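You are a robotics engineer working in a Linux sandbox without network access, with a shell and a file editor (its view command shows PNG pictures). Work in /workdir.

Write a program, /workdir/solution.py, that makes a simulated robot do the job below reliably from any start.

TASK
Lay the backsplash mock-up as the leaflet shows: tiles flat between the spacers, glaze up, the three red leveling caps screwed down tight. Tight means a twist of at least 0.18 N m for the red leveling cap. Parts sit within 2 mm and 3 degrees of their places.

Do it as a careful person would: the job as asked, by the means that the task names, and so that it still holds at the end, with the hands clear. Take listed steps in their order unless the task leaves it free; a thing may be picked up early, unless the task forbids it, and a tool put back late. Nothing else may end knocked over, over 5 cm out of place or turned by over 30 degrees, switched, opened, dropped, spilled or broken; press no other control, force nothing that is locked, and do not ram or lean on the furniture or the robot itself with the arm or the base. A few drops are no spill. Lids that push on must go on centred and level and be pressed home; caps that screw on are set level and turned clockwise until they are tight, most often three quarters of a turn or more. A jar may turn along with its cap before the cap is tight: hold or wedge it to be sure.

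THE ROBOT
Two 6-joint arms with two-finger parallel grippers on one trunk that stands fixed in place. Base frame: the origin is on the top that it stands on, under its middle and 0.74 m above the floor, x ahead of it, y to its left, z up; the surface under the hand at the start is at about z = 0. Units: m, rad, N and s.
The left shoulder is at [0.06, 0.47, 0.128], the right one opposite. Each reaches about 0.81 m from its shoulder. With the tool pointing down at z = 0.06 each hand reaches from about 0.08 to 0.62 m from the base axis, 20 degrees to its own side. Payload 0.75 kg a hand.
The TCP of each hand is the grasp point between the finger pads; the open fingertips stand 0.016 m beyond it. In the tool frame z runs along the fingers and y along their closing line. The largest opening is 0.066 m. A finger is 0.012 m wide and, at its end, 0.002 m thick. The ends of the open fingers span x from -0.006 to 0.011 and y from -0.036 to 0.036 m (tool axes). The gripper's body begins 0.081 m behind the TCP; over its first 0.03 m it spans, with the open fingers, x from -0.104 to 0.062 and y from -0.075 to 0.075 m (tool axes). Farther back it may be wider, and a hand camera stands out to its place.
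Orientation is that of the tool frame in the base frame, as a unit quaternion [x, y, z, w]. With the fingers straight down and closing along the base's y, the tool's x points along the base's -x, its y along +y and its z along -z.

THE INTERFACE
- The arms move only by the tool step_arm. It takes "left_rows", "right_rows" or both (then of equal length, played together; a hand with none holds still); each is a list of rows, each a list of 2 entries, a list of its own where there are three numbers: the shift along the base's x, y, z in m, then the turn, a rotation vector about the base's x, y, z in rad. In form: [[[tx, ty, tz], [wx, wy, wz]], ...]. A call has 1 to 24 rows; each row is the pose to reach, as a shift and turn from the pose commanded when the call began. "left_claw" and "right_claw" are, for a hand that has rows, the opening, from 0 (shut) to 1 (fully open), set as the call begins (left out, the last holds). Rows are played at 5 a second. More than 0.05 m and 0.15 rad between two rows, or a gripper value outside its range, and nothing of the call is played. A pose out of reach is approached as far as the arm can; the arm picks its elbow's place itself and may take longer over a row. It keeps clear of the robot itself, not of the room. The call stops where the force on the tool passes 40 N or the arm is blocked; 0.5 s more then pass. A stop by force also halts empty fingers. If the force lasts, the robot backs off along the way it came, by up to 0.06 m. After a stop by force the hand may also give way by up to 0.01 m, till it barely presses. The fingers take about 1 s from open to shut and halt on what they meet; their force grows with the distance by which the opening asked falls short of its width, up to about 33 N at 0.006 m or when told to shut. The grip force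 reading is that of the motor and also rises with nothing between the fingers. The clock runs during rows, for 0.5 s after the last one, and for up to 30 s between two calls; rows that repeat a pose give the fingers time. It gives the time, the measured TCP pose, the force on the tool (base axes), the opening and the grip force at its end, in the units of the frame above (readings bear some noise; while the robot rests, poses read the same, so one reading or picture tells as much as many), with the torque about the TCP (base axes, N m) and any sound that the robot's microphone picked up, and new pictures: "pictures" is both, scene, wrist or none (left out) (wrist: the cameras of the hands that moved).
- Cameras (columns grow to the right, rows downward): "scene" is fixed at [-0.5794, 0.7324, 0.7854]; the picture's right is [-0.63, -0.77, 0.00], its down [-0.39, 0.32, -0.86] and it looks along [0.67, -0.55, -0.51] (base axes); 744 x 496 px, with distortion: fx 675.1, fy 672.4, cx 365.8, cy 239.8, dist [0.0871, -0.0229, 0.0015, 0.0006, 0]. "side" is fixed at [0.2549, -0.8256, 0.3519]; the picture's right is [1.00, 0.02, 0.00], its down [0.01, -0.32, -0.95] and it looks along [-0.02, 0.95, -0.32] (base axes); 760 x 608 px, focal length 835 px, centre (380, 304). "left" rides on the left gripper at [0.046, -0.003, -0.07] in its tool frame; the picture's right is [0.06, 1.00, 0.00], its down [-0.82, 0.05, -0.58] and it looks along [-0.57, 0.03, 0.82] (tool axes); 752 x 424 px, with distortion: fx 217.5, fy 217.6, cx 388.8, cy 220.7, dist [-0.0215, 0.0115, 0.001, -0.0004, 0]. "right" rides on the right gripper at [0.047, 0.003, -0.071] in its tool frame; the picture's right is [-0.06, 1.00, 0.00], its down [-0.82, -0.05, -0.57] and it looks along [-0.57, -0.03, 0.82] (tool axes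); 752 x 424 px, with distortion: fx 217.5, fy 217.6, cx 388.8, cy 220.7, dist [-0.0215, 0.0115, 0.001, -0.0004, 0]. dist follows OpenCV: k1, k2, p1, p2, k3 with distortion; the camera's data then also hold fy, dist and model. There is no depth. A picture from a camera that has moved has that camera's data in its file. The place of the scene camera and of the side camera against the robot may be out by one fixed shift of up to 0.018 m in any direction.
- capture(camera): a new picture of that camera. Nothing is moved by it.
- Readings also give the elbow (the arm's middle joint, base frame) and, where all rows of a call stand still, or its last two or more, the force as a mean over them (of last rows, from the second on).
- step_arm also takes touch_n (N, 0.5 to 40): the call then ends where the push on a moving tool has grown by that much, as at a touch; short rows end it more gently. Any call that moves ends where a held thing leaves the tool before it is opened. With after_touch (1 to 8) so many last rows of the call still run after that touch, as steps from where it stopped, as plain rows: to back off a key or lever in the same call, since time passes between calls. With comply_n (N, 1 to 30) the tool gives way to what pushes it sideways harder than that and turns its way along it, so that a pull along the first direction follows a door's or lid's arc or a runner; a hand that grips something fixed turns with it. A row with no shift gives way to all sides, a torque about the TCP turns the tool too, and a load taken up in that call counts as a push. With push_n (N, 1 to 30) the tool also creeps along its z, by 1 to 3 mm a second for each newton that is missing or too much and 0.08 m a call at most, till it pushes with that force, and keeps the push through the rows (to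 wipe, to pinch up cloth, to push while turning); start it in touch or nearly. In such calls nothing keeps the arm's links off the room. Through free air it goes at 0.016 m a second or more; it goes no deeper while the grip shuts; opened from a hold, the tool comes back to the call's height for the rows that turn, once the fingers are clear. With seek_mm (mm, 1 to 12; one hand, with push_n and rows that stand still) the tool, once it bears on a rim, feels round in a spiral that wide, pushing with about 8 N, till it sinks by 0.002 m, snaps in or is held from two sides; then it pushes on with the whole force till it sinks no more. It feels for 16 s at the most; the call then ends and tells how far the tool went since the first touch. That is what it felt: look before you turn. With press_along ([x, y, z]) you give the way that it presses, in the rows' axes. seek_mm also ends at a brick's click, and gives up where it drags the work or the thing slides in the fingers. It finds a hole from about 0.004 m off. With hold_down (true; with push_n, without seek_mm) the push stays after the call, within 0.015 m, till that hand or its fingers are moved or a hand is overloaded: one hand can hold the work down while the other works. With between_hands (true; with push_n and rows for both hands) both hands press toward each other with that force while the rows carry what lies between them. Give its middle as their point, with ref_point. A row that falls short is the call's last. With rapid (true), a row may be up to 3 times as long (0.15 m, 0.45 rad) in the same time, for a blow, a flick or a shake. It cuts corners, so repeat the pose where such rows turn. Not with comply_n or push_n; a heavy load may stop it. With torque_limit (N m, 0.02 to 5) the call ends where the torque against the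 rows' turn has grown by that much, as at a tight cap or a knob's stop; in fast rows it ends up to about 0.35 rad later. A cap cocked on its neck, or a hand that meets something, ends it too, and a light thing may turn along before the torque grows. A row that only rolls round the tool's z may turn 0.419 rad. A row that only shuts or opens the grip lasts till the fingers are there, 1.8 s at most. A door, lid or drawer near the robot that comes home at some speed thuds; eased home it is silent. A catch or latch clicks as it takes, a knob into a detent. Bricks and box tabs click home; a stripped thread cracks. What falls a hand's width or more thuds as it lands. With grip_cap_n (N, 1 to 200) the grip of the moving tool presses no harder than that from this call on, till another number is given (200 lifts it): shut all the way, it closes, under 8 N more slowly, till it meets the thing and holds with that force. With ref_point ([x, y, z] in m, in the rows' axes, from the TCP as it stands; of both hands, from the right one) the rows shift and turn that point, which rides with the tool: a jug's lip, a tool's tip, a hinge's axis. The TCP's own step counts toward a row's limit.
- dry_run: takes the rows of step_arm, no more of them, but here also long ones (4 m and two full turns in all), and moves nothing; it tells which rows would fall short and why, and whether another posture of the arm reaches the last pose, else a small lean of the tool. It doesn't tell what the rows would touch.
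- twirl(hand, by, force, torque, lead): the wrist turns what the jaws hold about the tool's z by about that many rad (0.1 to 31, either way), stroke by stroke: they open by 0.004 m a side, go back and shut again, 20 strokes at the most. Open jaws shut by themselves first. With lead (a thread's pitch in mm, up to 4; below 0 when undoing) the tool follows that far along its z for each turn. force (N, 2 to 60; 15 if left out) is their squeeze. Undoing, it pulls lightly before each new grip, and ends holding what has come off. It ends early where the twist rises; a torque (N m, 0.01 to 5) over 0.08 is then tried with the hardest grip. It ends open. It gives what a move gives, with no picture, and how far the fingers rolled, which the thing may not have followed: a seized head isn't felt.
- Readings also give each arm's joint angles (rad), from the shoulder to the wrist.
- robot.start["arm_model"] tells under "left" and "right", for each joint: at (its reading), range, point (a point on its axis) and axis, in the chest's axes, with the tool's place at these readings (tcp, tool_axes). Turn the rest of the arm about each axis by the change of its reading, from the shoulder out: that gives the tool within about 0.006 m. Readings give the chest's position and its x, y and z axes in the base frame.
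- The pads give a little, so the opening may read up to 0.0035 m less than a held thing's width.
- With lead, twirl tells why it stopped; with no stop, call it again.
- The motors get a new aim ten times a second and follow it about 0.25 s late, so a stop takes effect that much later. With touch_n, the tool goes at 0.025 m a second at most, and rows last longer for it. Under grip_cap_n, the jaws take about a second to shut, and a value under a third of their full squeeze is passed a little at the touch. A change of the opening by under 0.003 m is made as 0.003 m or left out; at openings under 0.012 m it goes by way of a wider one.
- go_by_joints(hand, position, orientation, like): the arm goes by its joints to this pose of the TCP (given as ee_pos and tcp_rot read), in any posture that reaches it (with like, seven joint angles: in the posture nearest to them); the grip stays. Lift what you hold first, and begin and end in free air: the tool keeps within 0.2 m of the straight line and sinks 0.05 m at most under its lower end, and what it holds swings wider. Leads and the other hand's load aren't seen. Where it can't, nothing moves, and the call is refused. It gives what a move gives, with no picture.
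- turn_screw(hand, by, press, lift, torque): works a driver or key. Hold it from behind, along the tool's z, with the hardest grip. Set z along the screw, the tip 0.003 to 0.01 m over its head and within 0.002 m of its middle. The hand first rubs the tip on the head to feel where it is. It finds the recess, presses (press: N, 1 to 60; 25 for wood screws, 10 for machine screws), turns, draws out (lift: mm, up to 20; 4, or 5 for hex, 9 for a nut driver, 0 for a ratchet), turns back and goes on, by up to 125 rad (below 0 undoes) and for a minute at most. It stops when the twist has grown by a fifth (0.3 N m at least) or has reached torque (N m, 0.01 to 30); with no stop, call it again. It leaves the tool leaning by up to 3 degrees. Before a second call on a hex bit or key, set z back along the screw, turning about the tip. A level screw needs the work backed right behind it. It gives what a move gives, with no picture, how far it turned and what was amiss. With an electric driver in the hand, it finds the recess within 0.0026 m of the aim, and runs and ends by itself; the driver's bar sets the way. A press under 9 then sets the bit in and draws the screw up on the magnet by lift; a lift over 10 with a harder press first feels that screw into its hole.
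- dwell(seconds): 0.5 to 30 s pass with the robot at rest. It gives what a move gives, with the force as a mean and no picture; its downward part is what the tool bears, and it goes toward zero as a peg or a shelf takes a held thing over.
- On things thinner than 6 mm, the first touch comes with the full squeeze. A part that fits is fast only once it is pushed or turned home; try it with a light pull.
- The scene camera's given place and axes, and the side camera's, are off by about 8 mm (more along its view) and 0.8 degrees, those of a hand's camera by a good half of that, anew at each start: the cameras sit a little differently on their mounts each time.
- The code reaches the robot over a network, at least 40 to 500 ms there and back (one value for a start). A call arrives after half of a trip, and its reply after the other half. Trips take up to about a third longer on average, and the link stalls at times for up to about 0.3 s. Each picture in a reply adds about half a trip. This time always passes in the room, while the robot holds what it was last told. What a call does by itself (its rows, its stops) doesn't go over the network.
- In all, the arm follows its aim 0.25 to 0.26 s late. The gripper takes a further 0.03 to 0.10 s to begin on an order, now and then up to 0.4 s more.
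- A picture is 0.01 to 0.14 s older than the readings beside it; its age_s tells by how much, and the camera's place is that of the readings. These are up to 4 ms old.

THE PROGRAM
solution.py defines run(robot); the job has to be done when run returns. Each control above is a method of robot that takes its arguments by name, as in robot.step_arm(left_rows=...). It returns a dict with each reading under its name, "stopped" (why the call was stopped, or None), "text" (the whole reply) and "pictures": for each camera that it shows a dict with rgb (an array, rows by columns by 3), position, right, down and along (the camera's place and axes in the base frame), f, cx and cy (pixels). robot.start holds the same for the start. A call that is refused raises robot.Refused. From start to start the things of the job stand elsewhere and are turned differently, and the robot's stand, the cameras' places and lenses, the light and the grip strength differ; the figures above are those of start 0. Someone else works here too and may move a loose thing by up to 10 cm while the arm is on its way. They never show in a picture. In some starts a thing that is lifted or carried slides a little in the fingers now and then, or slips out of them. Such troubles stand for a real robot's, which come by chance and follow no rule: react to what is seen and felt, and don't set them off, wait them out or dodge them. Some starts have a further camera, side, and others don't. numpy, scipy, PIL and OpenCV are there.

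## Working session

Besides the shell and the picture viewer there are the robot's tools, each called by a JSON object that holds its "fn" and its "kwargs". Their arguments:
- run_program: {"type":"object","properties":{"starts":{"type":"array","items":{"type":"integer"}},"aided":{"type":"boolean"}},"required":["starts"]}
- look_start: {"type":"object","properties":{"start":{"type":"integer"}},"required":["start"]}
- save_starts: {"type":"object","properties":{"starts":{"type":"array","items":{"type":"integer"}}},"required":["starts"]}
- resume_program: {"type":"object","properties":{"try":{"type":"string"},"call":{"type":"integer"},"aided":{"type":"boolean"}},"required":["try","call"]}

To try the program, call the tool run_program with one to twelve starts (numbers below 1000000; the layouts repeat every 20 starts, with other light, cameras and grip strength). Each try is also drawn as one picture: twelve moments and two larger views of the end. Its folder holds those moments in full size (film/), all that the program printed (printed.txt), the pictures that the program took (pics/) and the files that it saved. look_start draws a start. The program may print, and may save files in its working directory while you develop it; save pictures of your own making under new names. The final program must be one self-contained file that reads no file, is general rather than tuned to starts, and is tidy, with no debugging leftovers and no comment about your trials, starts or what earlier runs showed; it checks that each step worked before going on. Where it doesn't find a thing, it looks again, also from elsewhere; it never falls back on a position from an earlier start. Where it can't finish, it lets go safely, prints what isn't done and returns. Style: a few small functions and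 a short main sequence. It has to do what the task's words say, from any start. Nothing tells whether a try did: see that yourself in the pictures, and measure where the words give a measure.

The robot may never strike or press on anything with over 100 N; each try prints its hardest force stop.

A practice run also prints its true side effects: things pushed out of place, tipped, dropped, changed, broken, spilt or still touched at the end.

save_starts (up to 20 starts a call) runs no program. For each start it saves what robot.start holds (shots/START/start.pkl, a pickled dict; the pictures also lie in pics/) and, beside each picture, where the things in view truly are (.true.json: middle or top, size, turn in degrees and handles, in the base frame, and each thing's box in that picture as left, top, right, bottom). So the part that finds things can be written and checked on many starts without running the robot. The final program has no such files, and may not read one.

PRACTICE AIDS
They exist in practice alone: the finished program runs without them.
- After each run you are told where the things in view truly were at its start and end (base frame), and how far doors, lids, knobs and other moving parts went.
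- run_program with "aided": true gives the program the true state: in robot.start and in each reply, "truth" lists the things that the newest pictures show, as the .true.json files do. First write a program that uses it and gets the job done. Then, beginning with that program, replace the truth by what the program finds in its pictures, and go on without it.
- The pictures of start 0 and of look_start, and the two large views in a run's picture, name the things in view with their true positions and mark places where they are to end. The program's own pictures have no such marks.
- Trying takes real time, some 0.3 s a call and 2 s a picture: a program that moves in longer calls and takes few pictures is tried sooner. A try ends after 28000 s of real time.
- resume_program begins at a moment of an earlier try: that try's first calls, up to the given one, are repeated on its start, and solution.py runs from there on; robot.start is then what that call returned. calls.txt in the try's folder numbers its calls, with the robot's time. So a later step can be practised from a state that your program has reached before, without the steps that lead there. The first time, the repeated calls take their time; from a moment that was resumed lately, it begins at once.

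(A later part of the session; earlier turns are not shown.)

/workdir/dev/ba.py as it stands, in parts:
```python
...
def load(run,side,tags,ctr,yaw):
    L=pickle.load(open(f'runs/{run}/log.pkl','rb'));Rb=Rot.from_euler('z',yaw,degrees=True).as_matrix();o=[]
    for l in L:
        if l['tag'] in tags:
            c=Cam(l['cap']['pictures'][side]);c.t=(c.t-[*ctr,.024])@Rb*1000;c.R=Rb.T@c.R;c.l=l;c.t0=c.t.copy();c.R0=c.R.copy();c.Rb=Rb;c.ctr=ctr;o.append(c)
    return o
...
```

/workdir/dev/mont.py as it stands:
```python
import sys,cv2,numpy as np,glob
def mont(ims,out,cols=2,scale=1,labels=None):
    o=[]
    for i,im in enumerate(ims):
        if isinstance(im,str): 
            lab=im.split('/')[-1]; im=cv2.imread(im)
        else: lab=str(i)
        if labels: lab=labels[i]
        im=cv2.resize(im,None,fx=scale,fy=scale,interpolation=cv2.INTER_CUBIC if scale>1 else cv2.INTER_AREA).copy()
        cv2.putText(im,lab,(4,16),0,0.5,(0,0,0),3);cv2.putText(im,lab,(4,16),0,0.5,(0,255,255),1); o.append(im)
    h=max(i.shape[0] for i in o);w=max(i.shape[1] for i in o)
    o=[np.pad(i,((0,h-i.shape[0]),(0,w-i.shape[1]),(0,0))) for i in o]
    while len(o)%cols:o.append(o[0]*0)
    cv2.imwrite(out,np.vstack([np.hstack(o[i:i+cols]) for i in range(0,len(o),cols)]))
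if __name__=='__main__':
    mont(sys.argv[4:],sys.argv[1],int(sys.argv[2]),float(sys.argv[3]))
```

View /workdir/pics/a.png

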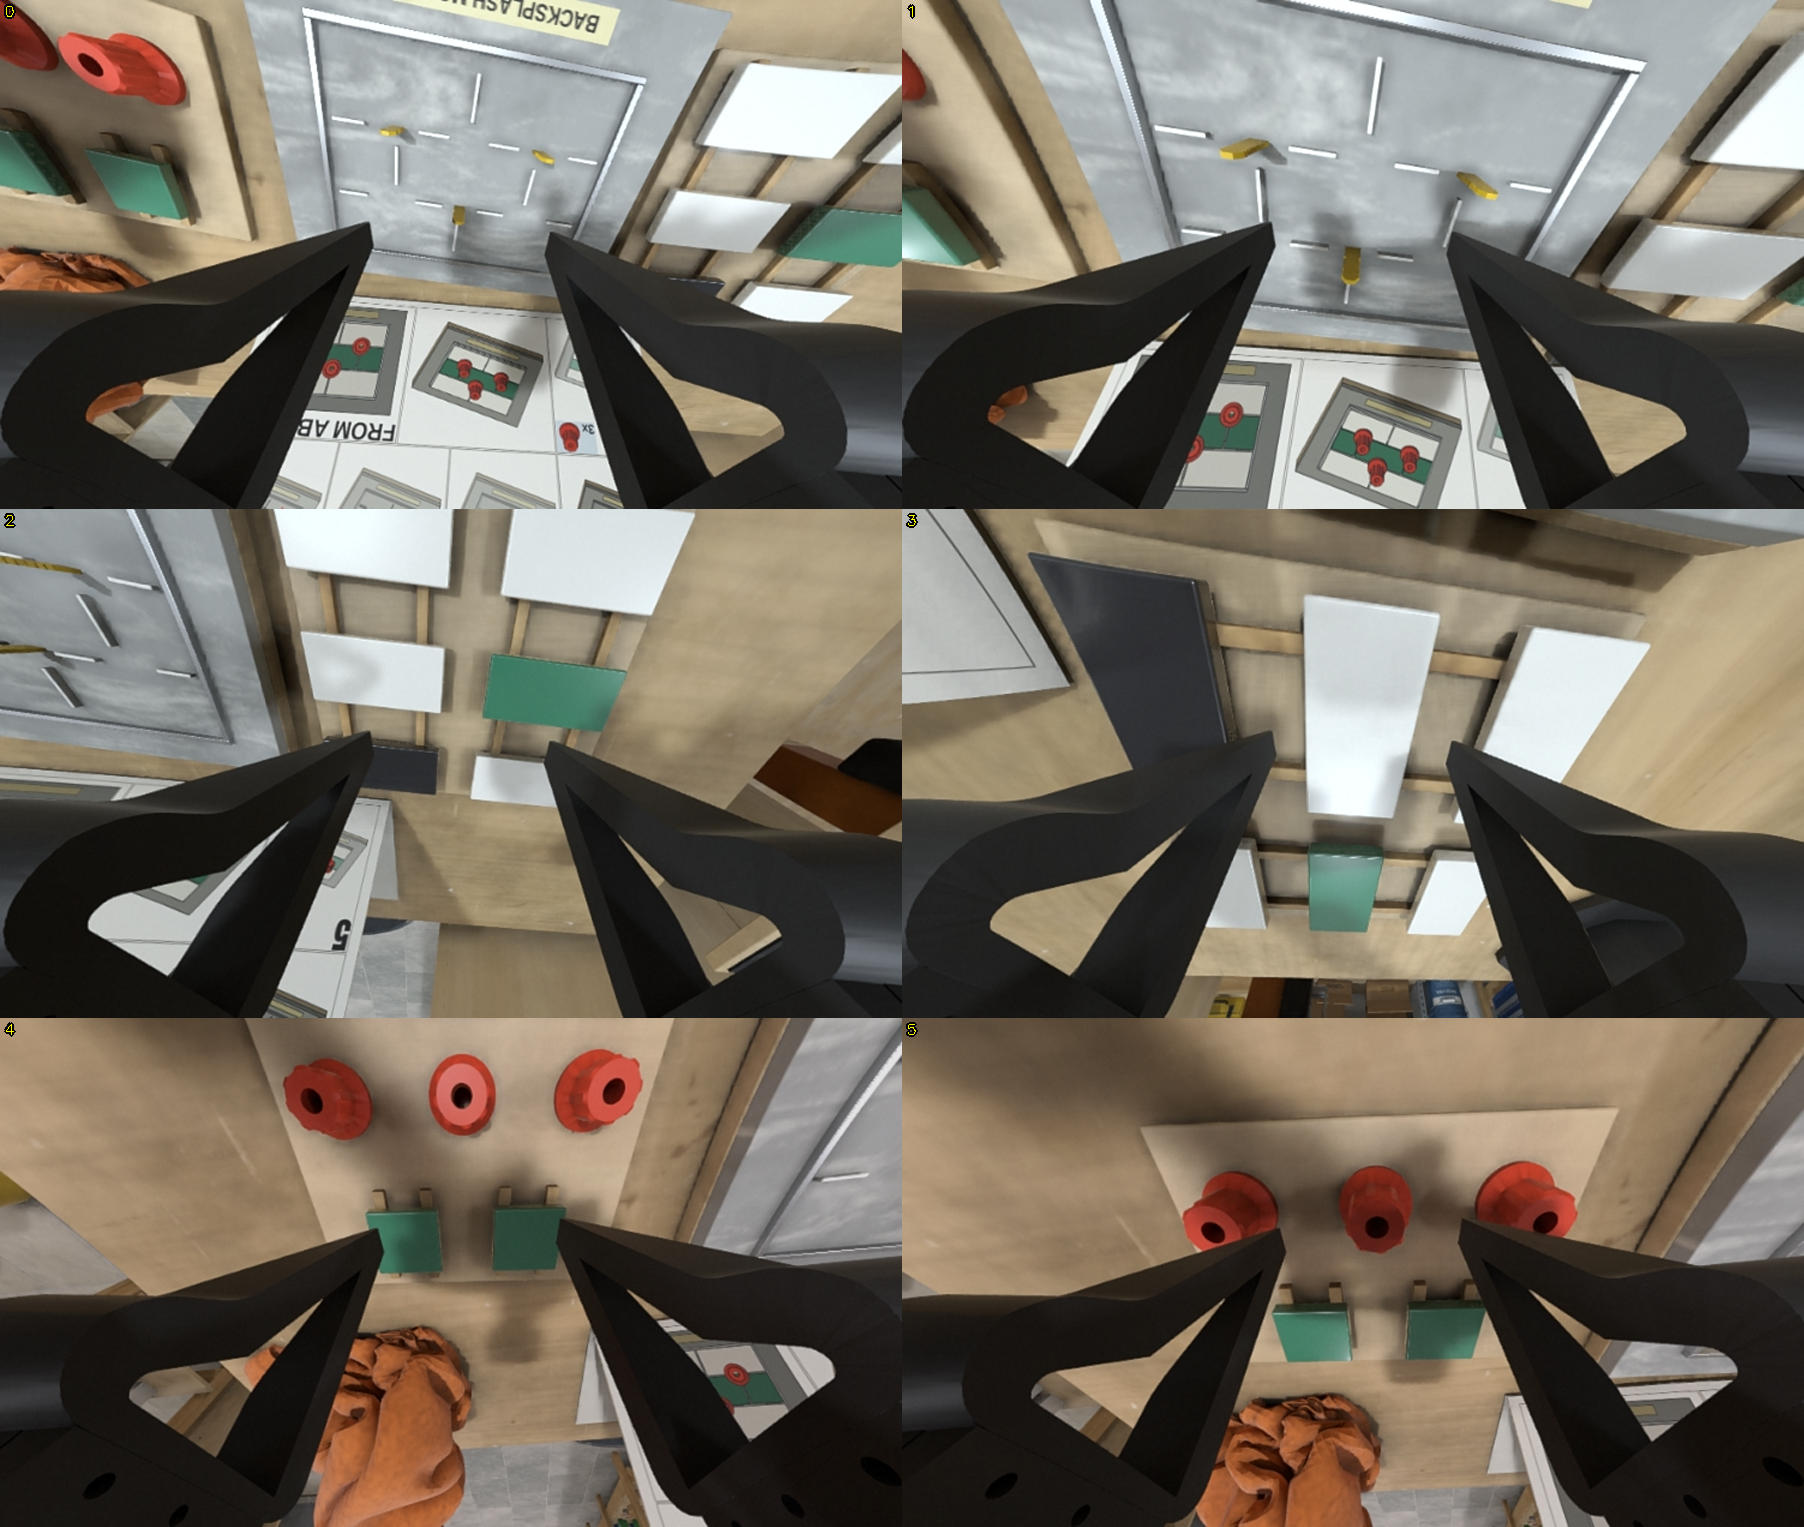

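```bash
cd /workdir; ls runs/005_start0; python -c "
import pickle,numpy as np
np.set_printoptions(suppress=True,linewidth=220,precision=2)
D=pickle.load(open('runs/005_start0/tri.pkl','rb'))
for c,r,q,t in D[:52]: print((c*1e3).round(1),(r*1e3).round(1),t.round(2))
d=pickle.load(open('shots/0/start.pkl','rb'));print(d['arm_model']['right']);print([k for k in d])
"; head -20 runs/005_start0/printed.txt; head -20 runs/005_start0/calls.txt | cut -c1-200
```

```text
calls.txt
film
film.png
pics
printed.txt
solution.py
tri.pkl
[1.  1.5 1.5 2.  1.5 1.5] [0.6 0.8 0.2 0.5 0.9 3.4] [ 0.28 -0.48 -1.05  0.06 -0.59 -0.01]
[2. 3. 3. 4. 3. 3.] [ 0.5  0.8  7.4  1.  -4.3  7.5] [ 0.19 -0.81 -1.18 -0.01 -0.53 -0.04]
[3.  4.5 4.5 6.  4.5 4.5] [ 0.9  2.   7.3  3.9 -2.   7.4] [ 0.07 -0.38 -1.04 -0.   -0.66 -0.  ]
[4. 6. 6. 8. 6. 6.] [ 4.7  1.6  9.3  5.4  2.2 10.9] [-0.31  0.2   0.82 -0.05  0.52  0.  ]
[ 5.   7.5  7.5 10.   7.5  7.5] [ 4.9  1.4  9.7  5.4  2.  11.1] [ 0.21 -0.57 -0.45  0.05 -0.13 -0.01]
[ 6.  9.  9. 12.  9.  9.] [ 5.6  1.2  9.6  8.4  5.6 12.8] [-0.13 -0.9  -0.84 -0.08 -0.27  0.02]
[ 7.  10.5 10.5 14.  10.5 10.5] [ 5.6  0.3 13.  12.8  4.2 10.7] [ 0.08 -0.43 -0.59 -0.05 -0.29 -0.02]
[ 8. 12. 12. 16. 12. 12.] [ 5.9  2.2 16.3 12.4  5.2 12.5] [-0.07 -0.28 -0.21 -0.03 -0.06  0.01]
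[ 9.  13.5 13.5 18.  13.5 13.5] [ 7.8  0.7 19.9 16.3  2.1 13.8] [-0.27 -0.4   0.16 -0.13  0.28 -0.01]
[10. 15. 15. 20. 15. 15.] [ 8.7  6.2 19.2 17.8 11.5 15.9] [-0.4   0.68  1.78 -0.14  1.11  0.  ]
[ 9.  13.5 13.5 18.  13.5 13.5] [ 9.2  8.8 15.9 16.9 16.4 16.5] [0.08 0.92 2.21 0.04 1.39 0.01]
[ 8. 12. 12. 16. 12. 12.] [ 9.   9.8 14.2 17.8 12.8 16.2] [-0.26 -0.01  0.17 -0.17  0.17 -0.02]
[ 7.  10.5 10.5 14.  10.5 10.5] [ 8.7  7.8 17.4 14.9  8.2 16.4] [-0.16  0.34  0.65  0.03  0.42  0.04]
[ 6.  9.  9. 12.  9.  9.] [ 8.9  8.4 16.  12.9  9.5 16.8] [ 0.13  0.61  1.05  0.1   0.59 -0.01]
[ 5.   7.5  7.5 10.   7.5  7.5] [ 8.5  9.1 12.8  8.9  4.8 15.7] [-0.08 -0.29 -0.68 -0.   -0.36  0.01]
[4. 6. 6. 8. 6. 6.] [ 6.8  9.2 11.6  8.9  5.9 15.4] [0.07 0.75 0.9  0.08 0.36 0.03]
[3.  4.5 4.5 6.  4.5 4.5] [ 6.2  9.4 11.2  7.   6.5 15. ] [-0.26  0.87  0.74 -0.    0.25  0.04]
[2. 3. 3. 4. 3. 3.] [ 4.2  8.  12.6  6.5  4.5 15.9] [-0.09  0.67  1.04  0.01  0.52  0.  ]
[1.  1.5 1.5 2.  1.5 1.5] [ 3.3  7.2 13.7  3.  -1.   7.2] [-0.11  0.94  0.57  0.05  0.1   0.02]
[0. 0. 0. 0. 0. 0.] [2.8 9.  9.2 1.1 2.1 6.9] [-0.19  0.47  0.78 -0.03  0.41  0.01]
[-1.  -1.5 -1.5 -2.  -1.5 -1.5] [ 3.  10.1  5.4 -5.3  4.4  6.7] [0.16 0.73 0.91 0.12 0.47 0.  ]
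[-2. -3. -3. -4. -3. -3.] [-0.7  7.2  9.8 -4.4 -9.7  4.3] [ 0.45  0.04 -1.45  0.18 -1.18  0.01]
[-3.  -4.5 -4.5 -6.  -4.5 -4.5] [-1.4  7.5  8.6 -4.4 -8.8  3.5] [ 0.09  1.11  0.57  0.04 -0.07 -0.01]
[-4. -6. -6. -8. -6. -6.] [-2.   8.   5.  -8.8 -6.6  3.7] [-0.17  1.05  0.69 -0.02  0.01  0.01]
[ -5.   -7.5  -7.5 -10.   -7.5  -7.5] [ -3.5   5.8   7.1  -8.9 -14.8   2.1] [ 0.13 -0.23 -1.13  0.05 -0.78  0.04]
[ -6.  -9.  -9. -12.  -9.  -9.] [ -5.5   4.9   6.7  -7.9 -17.9  -0. ] [-0.07  1.31  0.77 -0.02 -0.07  0.04]
[ -7.  -10.5 -10.5 -14.  -10.5 -10.5] [ -4.8   6.8  -3.6 -14.2  -9.9  -6.9] [ 0.33  1.54  0.85  0.2  -0.13 -0.01]
[ -8. -12. -12. -16. -12. -12.] [ -7.    4.3  -2.3 -12.3 -17.5  -9.4] [-0.07  0.07 -1.86 -0.04 -1.56  0.02]
[ -9.  -13.5 -13.5 -18.  -13.5 -13.5] [ -8.4   4.3  -3.4 -16.7 -17.4 -10.1] [-0.63  1.44  0.47 -0.24 -0.42  0.01]
[-10. -15. -15. -20. -15. -15.] [ -8.6   2.6  -5.1 -18.8 -21.7 -10. ] [-0.06  0.38 -1.47 -0.06 -1.39 -0.01]
[ -9.  -13.5 -13.5 -18.  -13.5 -13.5] [ -8.5   2.2  -6.1 -19.3 -22.3  -9.8] [ 0.37  0.54 -0.87  0.06 -1.12 -0.  ]
[ -8. -12. -12. -16. -12. -12.] [ -9.4   1.9  -5.8 -16.8 -20.7 -11. ] [-0.38 -0.32 -1.93 -0.17 -1.49 -0.  ]
[ -7.  -10.5 -10.5 -14.  -10.5 -10.5] [ -8.5   2.4  -6.4 -17.2 -14.4 -10.1] [-0.16  0.62 -0.17 -0.13 -0.55  0.  ]
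[ -6.  -9.  -9. -12.  -9.  -9.] [ -7.9   0.8  -0.3 -16.7 -16.9  -9.6] [ 0.26  0.07 -1.6   0.01 -1.32 -0.05]
[ -5.   -7.5  -7.5 -10.   -7.5  -7.5] [ -8.6   1.8  -3.1 -13.8 -11.8 -10.7] [ 0.06  0.46 -0.34 -0.08 -0.62 -0.04]
[-4. -6. -6. -8. -6. -6.] [ -5.8   1.9  -0.9 -15.3 -11.6  -7.7] [-0.21 -0.45 -1.78 -0.14 -1.26 -0.02]
[-3.  -4.5 -4.5 -6.  -4.5 -4.5] [ -4.3   1.2   0.3 -13.3 -12.6   2. ] [-0.08 -0.4  -1.46 -0.1  -1.1  -0.02]
[-2. -3. -3. -4. -3. -3.] [ -3.5  -0.3   3.2 -10.3 -10.6   0.9] [-0.15 -0.47 -1.17 -0.13 -0.86 -0.01]
[-1.  -1.5 -1.5 -2.  -1.5 -1.5] [-3.5 -0.3  3.6 -7.9 -9.5  2. ] [ 0.05  0.22  0.2  -0.04 -0.03  0.  ]
[0. 0. 0. 0. 0. 0.] [-1.5 -1.1  6.6 -7.4 -9.9  1.1] [ 0.29 -0.65 -1.59  0.07 -1.08 -0.01]
[1.  1.5 1.5 2.  1.5 1.5] [-1.   0.7  7.2 -3.9 -6.9  1. ] [-0.31 -0.52 -1.31 -0.18 -0.8  -0.  ]
[2. 3. 3. 4. 3. 3.] [ 0.5  0.5  8.9 -1.5 -7.   2.2] [ 0.29 -0.6  -1.62  0.01 -1.14 -0.04]
[3.  4.5 4.5 6.  4.5 4.5] [ 0.7  1.9  7.   3.   2.7 10.2] [-0.15  0.24  0.87 -0.11  0.53 -0.03]
[4. 6. 6. 8. 6. 6.] [ 2.7  0.8  8.3  3.   2.5 12.2] [-0.45 -0.43 -0.8  -0.24 -0.45  0.01]
[ 5.   7.5  7.5 10.   7.5  7.5] [ 3.   0.3 11.5  5.9  3.2 12. ] [0.61 0.26 1.06 0.17 0.72 0.02]
[ 6.  9.  9. 12.  9.  9.] [ 2.2  1.3 10.1  8.4  5.  10.9] [-0.09 -1.02 -0.86 -0.13 -0.21 -0.  ]
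[ 7.  10.5 10.5 14.  10.5 10.5] [ 3.6  0.7 11.6 10.4  3.7 12. ] [ 0.31 -0.68 -0.88  0.04 -0.43 -0.02]
[ 8. 12. 12. 16. 12. 12.] [ 5.5  4.6 13.7 15.8 10.7 13. ] [ 0.2   0.14  1.13  0.07  0.82 -0.01]
[ 9.  13.5 13.5 18.  13.5 13.5] [ 5.7  4.5 14.3 15.8 10.2 13.2] [-0.46 -0.23 -0.46 -0.23 -0.24 -0.01]
[10. 15. 15. 20. 15. 15.] [ 7.2  4.7 23.4 16.8  4.8 14.6] [ 0.   -0.85 -0.93 -0.01 -0.3   0.01]
[ 9.  13.5 13.5 18.  13.5 13.5] [ 7.1  4.5 24.4 16.8  4.  14.5] [-0.33  0.04  1.43 -0.19  1.14 -0.02]
[ 8. 12. 12. 16. 12. 12.] [ 7.3  5.3 18.7 16.8  9.  14.7] [-0.35  0.51  1.99 -0.18  1.38  0.02]
{'at': [1.04842, 0.19478, 0.0, 1.33849, 0.00087, 1.62298, 1.04441], 'range': [[-3.05433, 3.05433], [-1.81514, 1.22173], [0.0, 0.0], [0.03491, 3.10669], [-3.05433, 3.05433], [-1.8326, 2.19911], [-3.05433, 3.05433]], 'point': [[0.06, -0.47, -0.048], [0.06, -0.47, 0.0], [0.06, -0.47, 0.0], [0.1181, -0.369, 0.2828], [0.2178, -0.1958, 0.2903], [0.2677, -0.1092, 0.2941], [0.2668, -0.1105, 0.1894]], 'axis': [[0.0, 0.0, 1.0], [-0.8667, 0.4989, 0.0], [0.0, 0.0, 0.0], [-0.8667, 0.4989, 0.0], [0.4985, 0.8661, 0.0375], [-0.8667, 0.4988, 0.0009], [-0.0081, -0.0123, -0.9999]], 'slides': [False, False, False, False, False, False, False], 'tcp': [0.2661, -0.1117, 0.0944], 'tool_axes': [[-1.0, -0.0033, 0.0073], [-0.0034, 0.9999, -0.0123], [-0.0073, -0.0123, -0.9999]]}
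['stopped', 'text', 't', 'left_ee_pos', 'left_tcp_rot', 'left_contact_force', 'left_moment', 'left_opening', 'left_grip_force', 'left_joint angles', 'left_elbow', 'right_ee_pos', 'right_tcp_rot', 'right_contact_force', 'right_moment', 'right_opening', 'right_grip_force', 'right_joint angles', 'right_elbow', 'chest position', 'chest axes', 'pictures', 'arm_model']
 left t 1.9 p [0.2514, 0.3282, 0.2057] q [0.0, 1.0, -0.005, 0.002] F [2.2, -1.8, 0.9] M [-0.04, -0.15, 0.01] op 0.0659 0.0 None
 right t 5.0 p [0.3161, -0.0342, 0.0996] q [-0.706, 0.708, 0.003, -0.013] F [-4.3, -6.2, 0.6] M [-0.18, 0.07, 0.0] op 0.0659 0.1 None
 right t 5.9 p [0.3205, -0.029, 0.0995] q [0.708, -0.706, -0.004, 0.004] F [-2.8, -5.7, -1.0] M [-0.09, 0.16, -0.03] op 0.0659 0.0 None
 right t 6.8 p [0.3226, -0.0279, 0.0987] q [0.708, -0.707, 0.001, -0.003] F [2.3, 3.0, 2.2] M [-0.14, 0.13, 0.02] op 0.0659 0.0 None
[[-0.443 -0.015 -0.124 -0.17  -0.102  0.   ]
 [ 0.262 -0.025 -0.211  0.1   -0.172 -0.   ]
 [ 0.    -0.515 -0.298 -0.001 -0.001  0.   ]
 [ 0.    -0.861 -0.861  0.503 -0.861  0.005]
 [ 0.     0.509  0.509  0.851  0.508  0.003]
 [ 1.     0.     0.    -0.15  -0.003 -1.   ]]
dither
1 [0. 0. 0.] [-0.6 -1.  -5.4 -8.5  2.8 -4.3]
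1 [0. 0. 0.] [-0.7 -0.5 -3.5 -4.2  1.4 -7.1]
1 [0.3 0.  0. ] [-0.3 -1.5 -4.1 -8.5 -0.  -4.3]
1 [0.6 0.  0. ] [-0.5 -0.4 -3.1 -1.4  1.4 -1.4]
1 [0.9 0.  0. ] [-0.1 -1.3 -2.4 -5.6 -0.  -4.3]
1 [0.9 0.3 0. ] [-0.3 -1.2 -2.7 -2.8 -2.8 -7.1]
1 [0.9 0.6 0. ] [-0.4 -0.5 -2.3 -1.4  1.4 -4.2]
1 [0.9 0.9 0. ] [ 0.  -0.9 -1.2 -2.8 -2.8 -1.4]
1 [0.9 0.9 0.5] [-0.3 -0.6 -1.9 -1.4 -1.4 -4.2]
1 1.9 s step_arm
2 5.0 s step_arm
3 5.9 s step_arm
4 6.8 s step_arm
5 7.7 s step_arm
6 8.6 s step_arm
7 9.5 s step_arm
8 10.4 s step_arm
9 11.3 s step_arm
10 12.2 s step_arm
11 13.1 s step_arm
12 14.0 s step_arm
13 14.9 s step_arm
14 15.8 s step_arm
15 16.8 s step_arm
16 17.7 s step_arm
17 18.6 s step_arm
18 19.5 s step_arm
19 20.4 s step_arm
20 21.3 s step_arm
```

View /workdir/pics/m_left0.png

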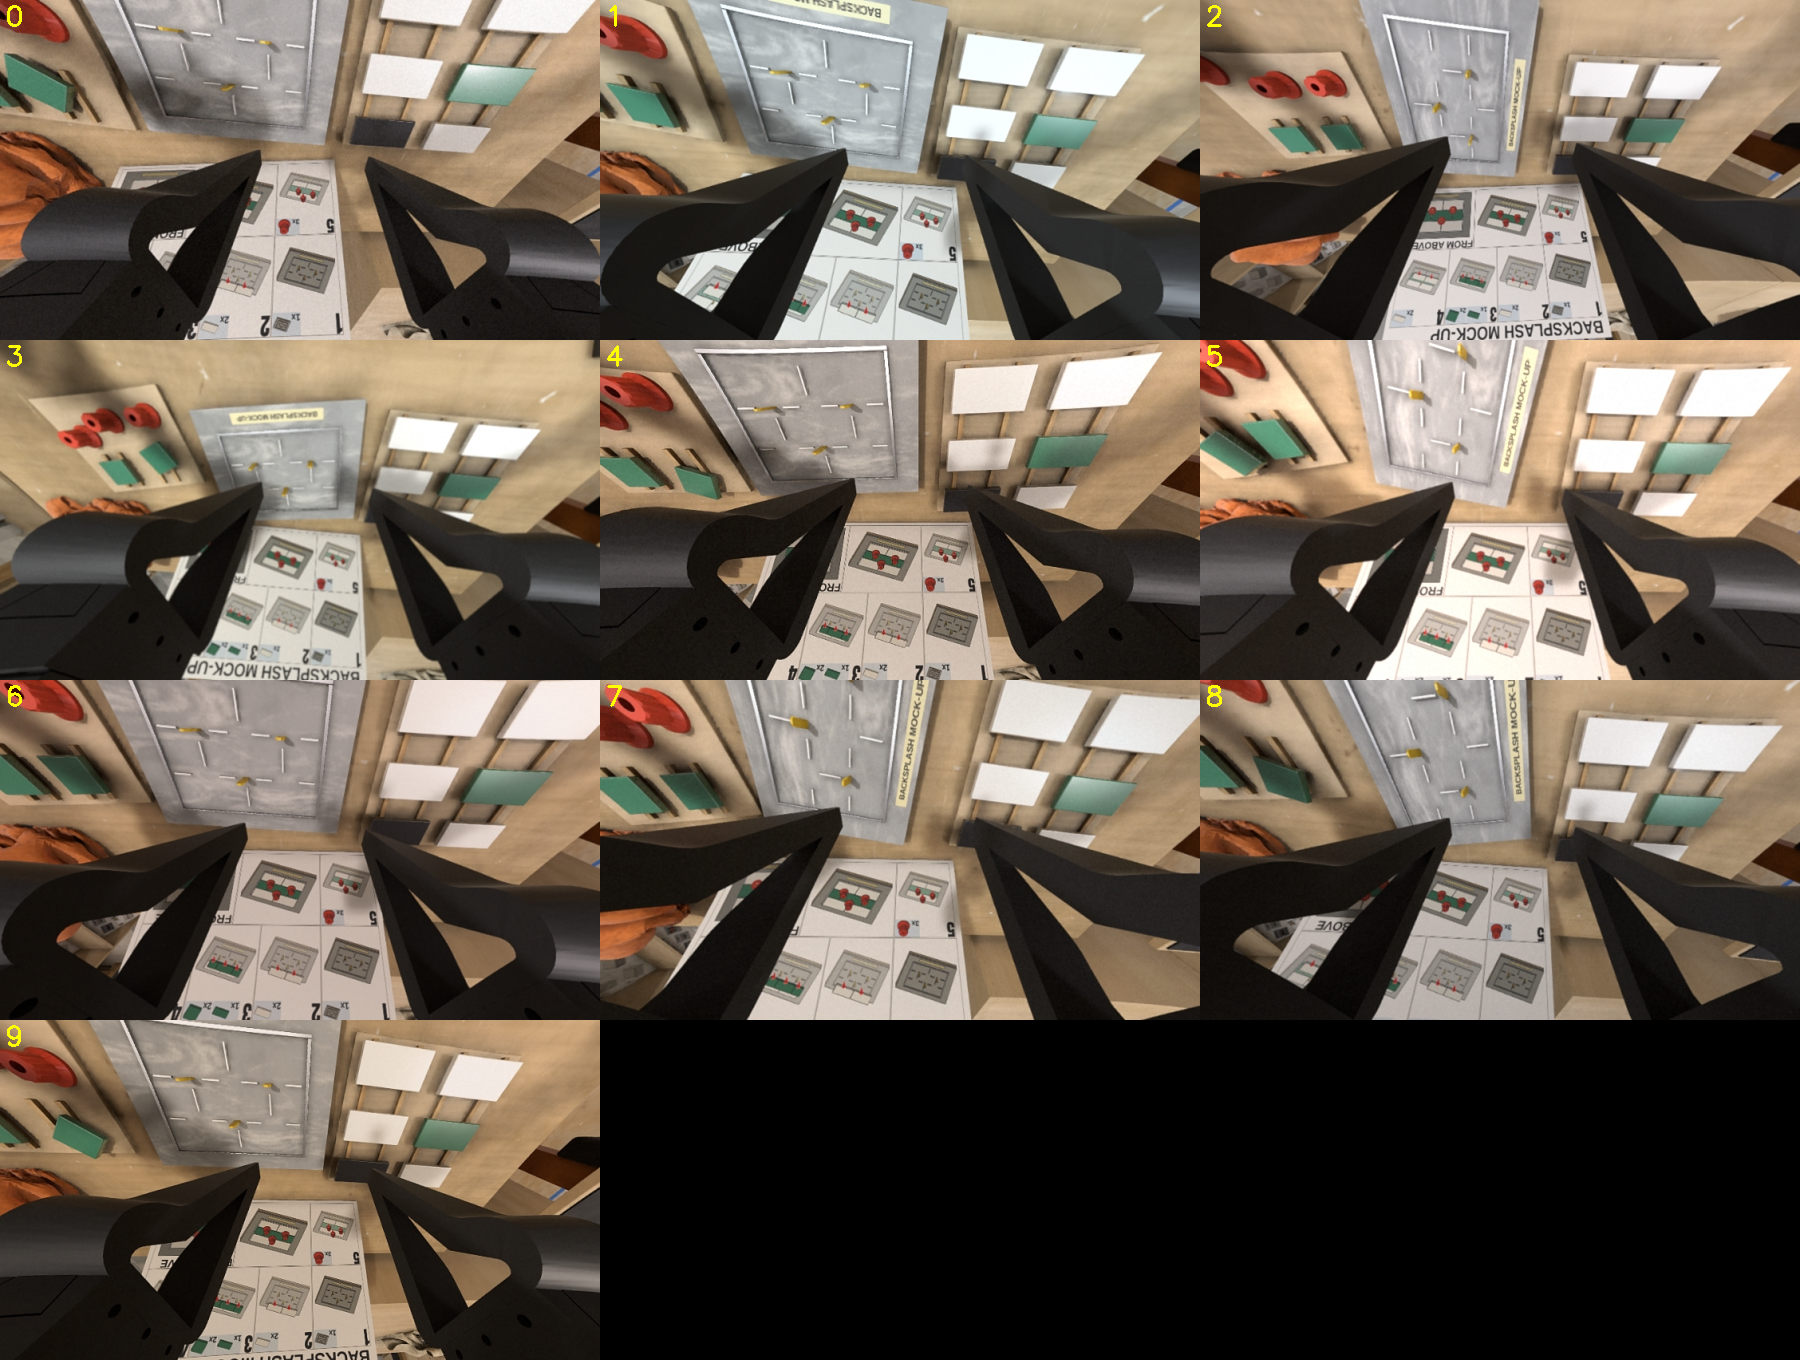

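```bash
cd /workdir; python -c "
import pickle,sys,cv2
sys.path.insert(0,'dev')
from mont import *
L=pickle.load(open('runs/003_start1/log.pkl','rb'))
g=lambda i:L[i]['cap']['pictures'][L[i]['side']]['rgb'][:,:,::-1]
mont([g(15)[30:190,210:470],g(15)[220:380,250:510],g(16)[10:170,220:480],g(17)[110:270,260:520],g(17)[200:360,260:520],g(8)[60:220,490:750]],'pics/a.png',2,3.6)
"
```

```text
(no output)
```

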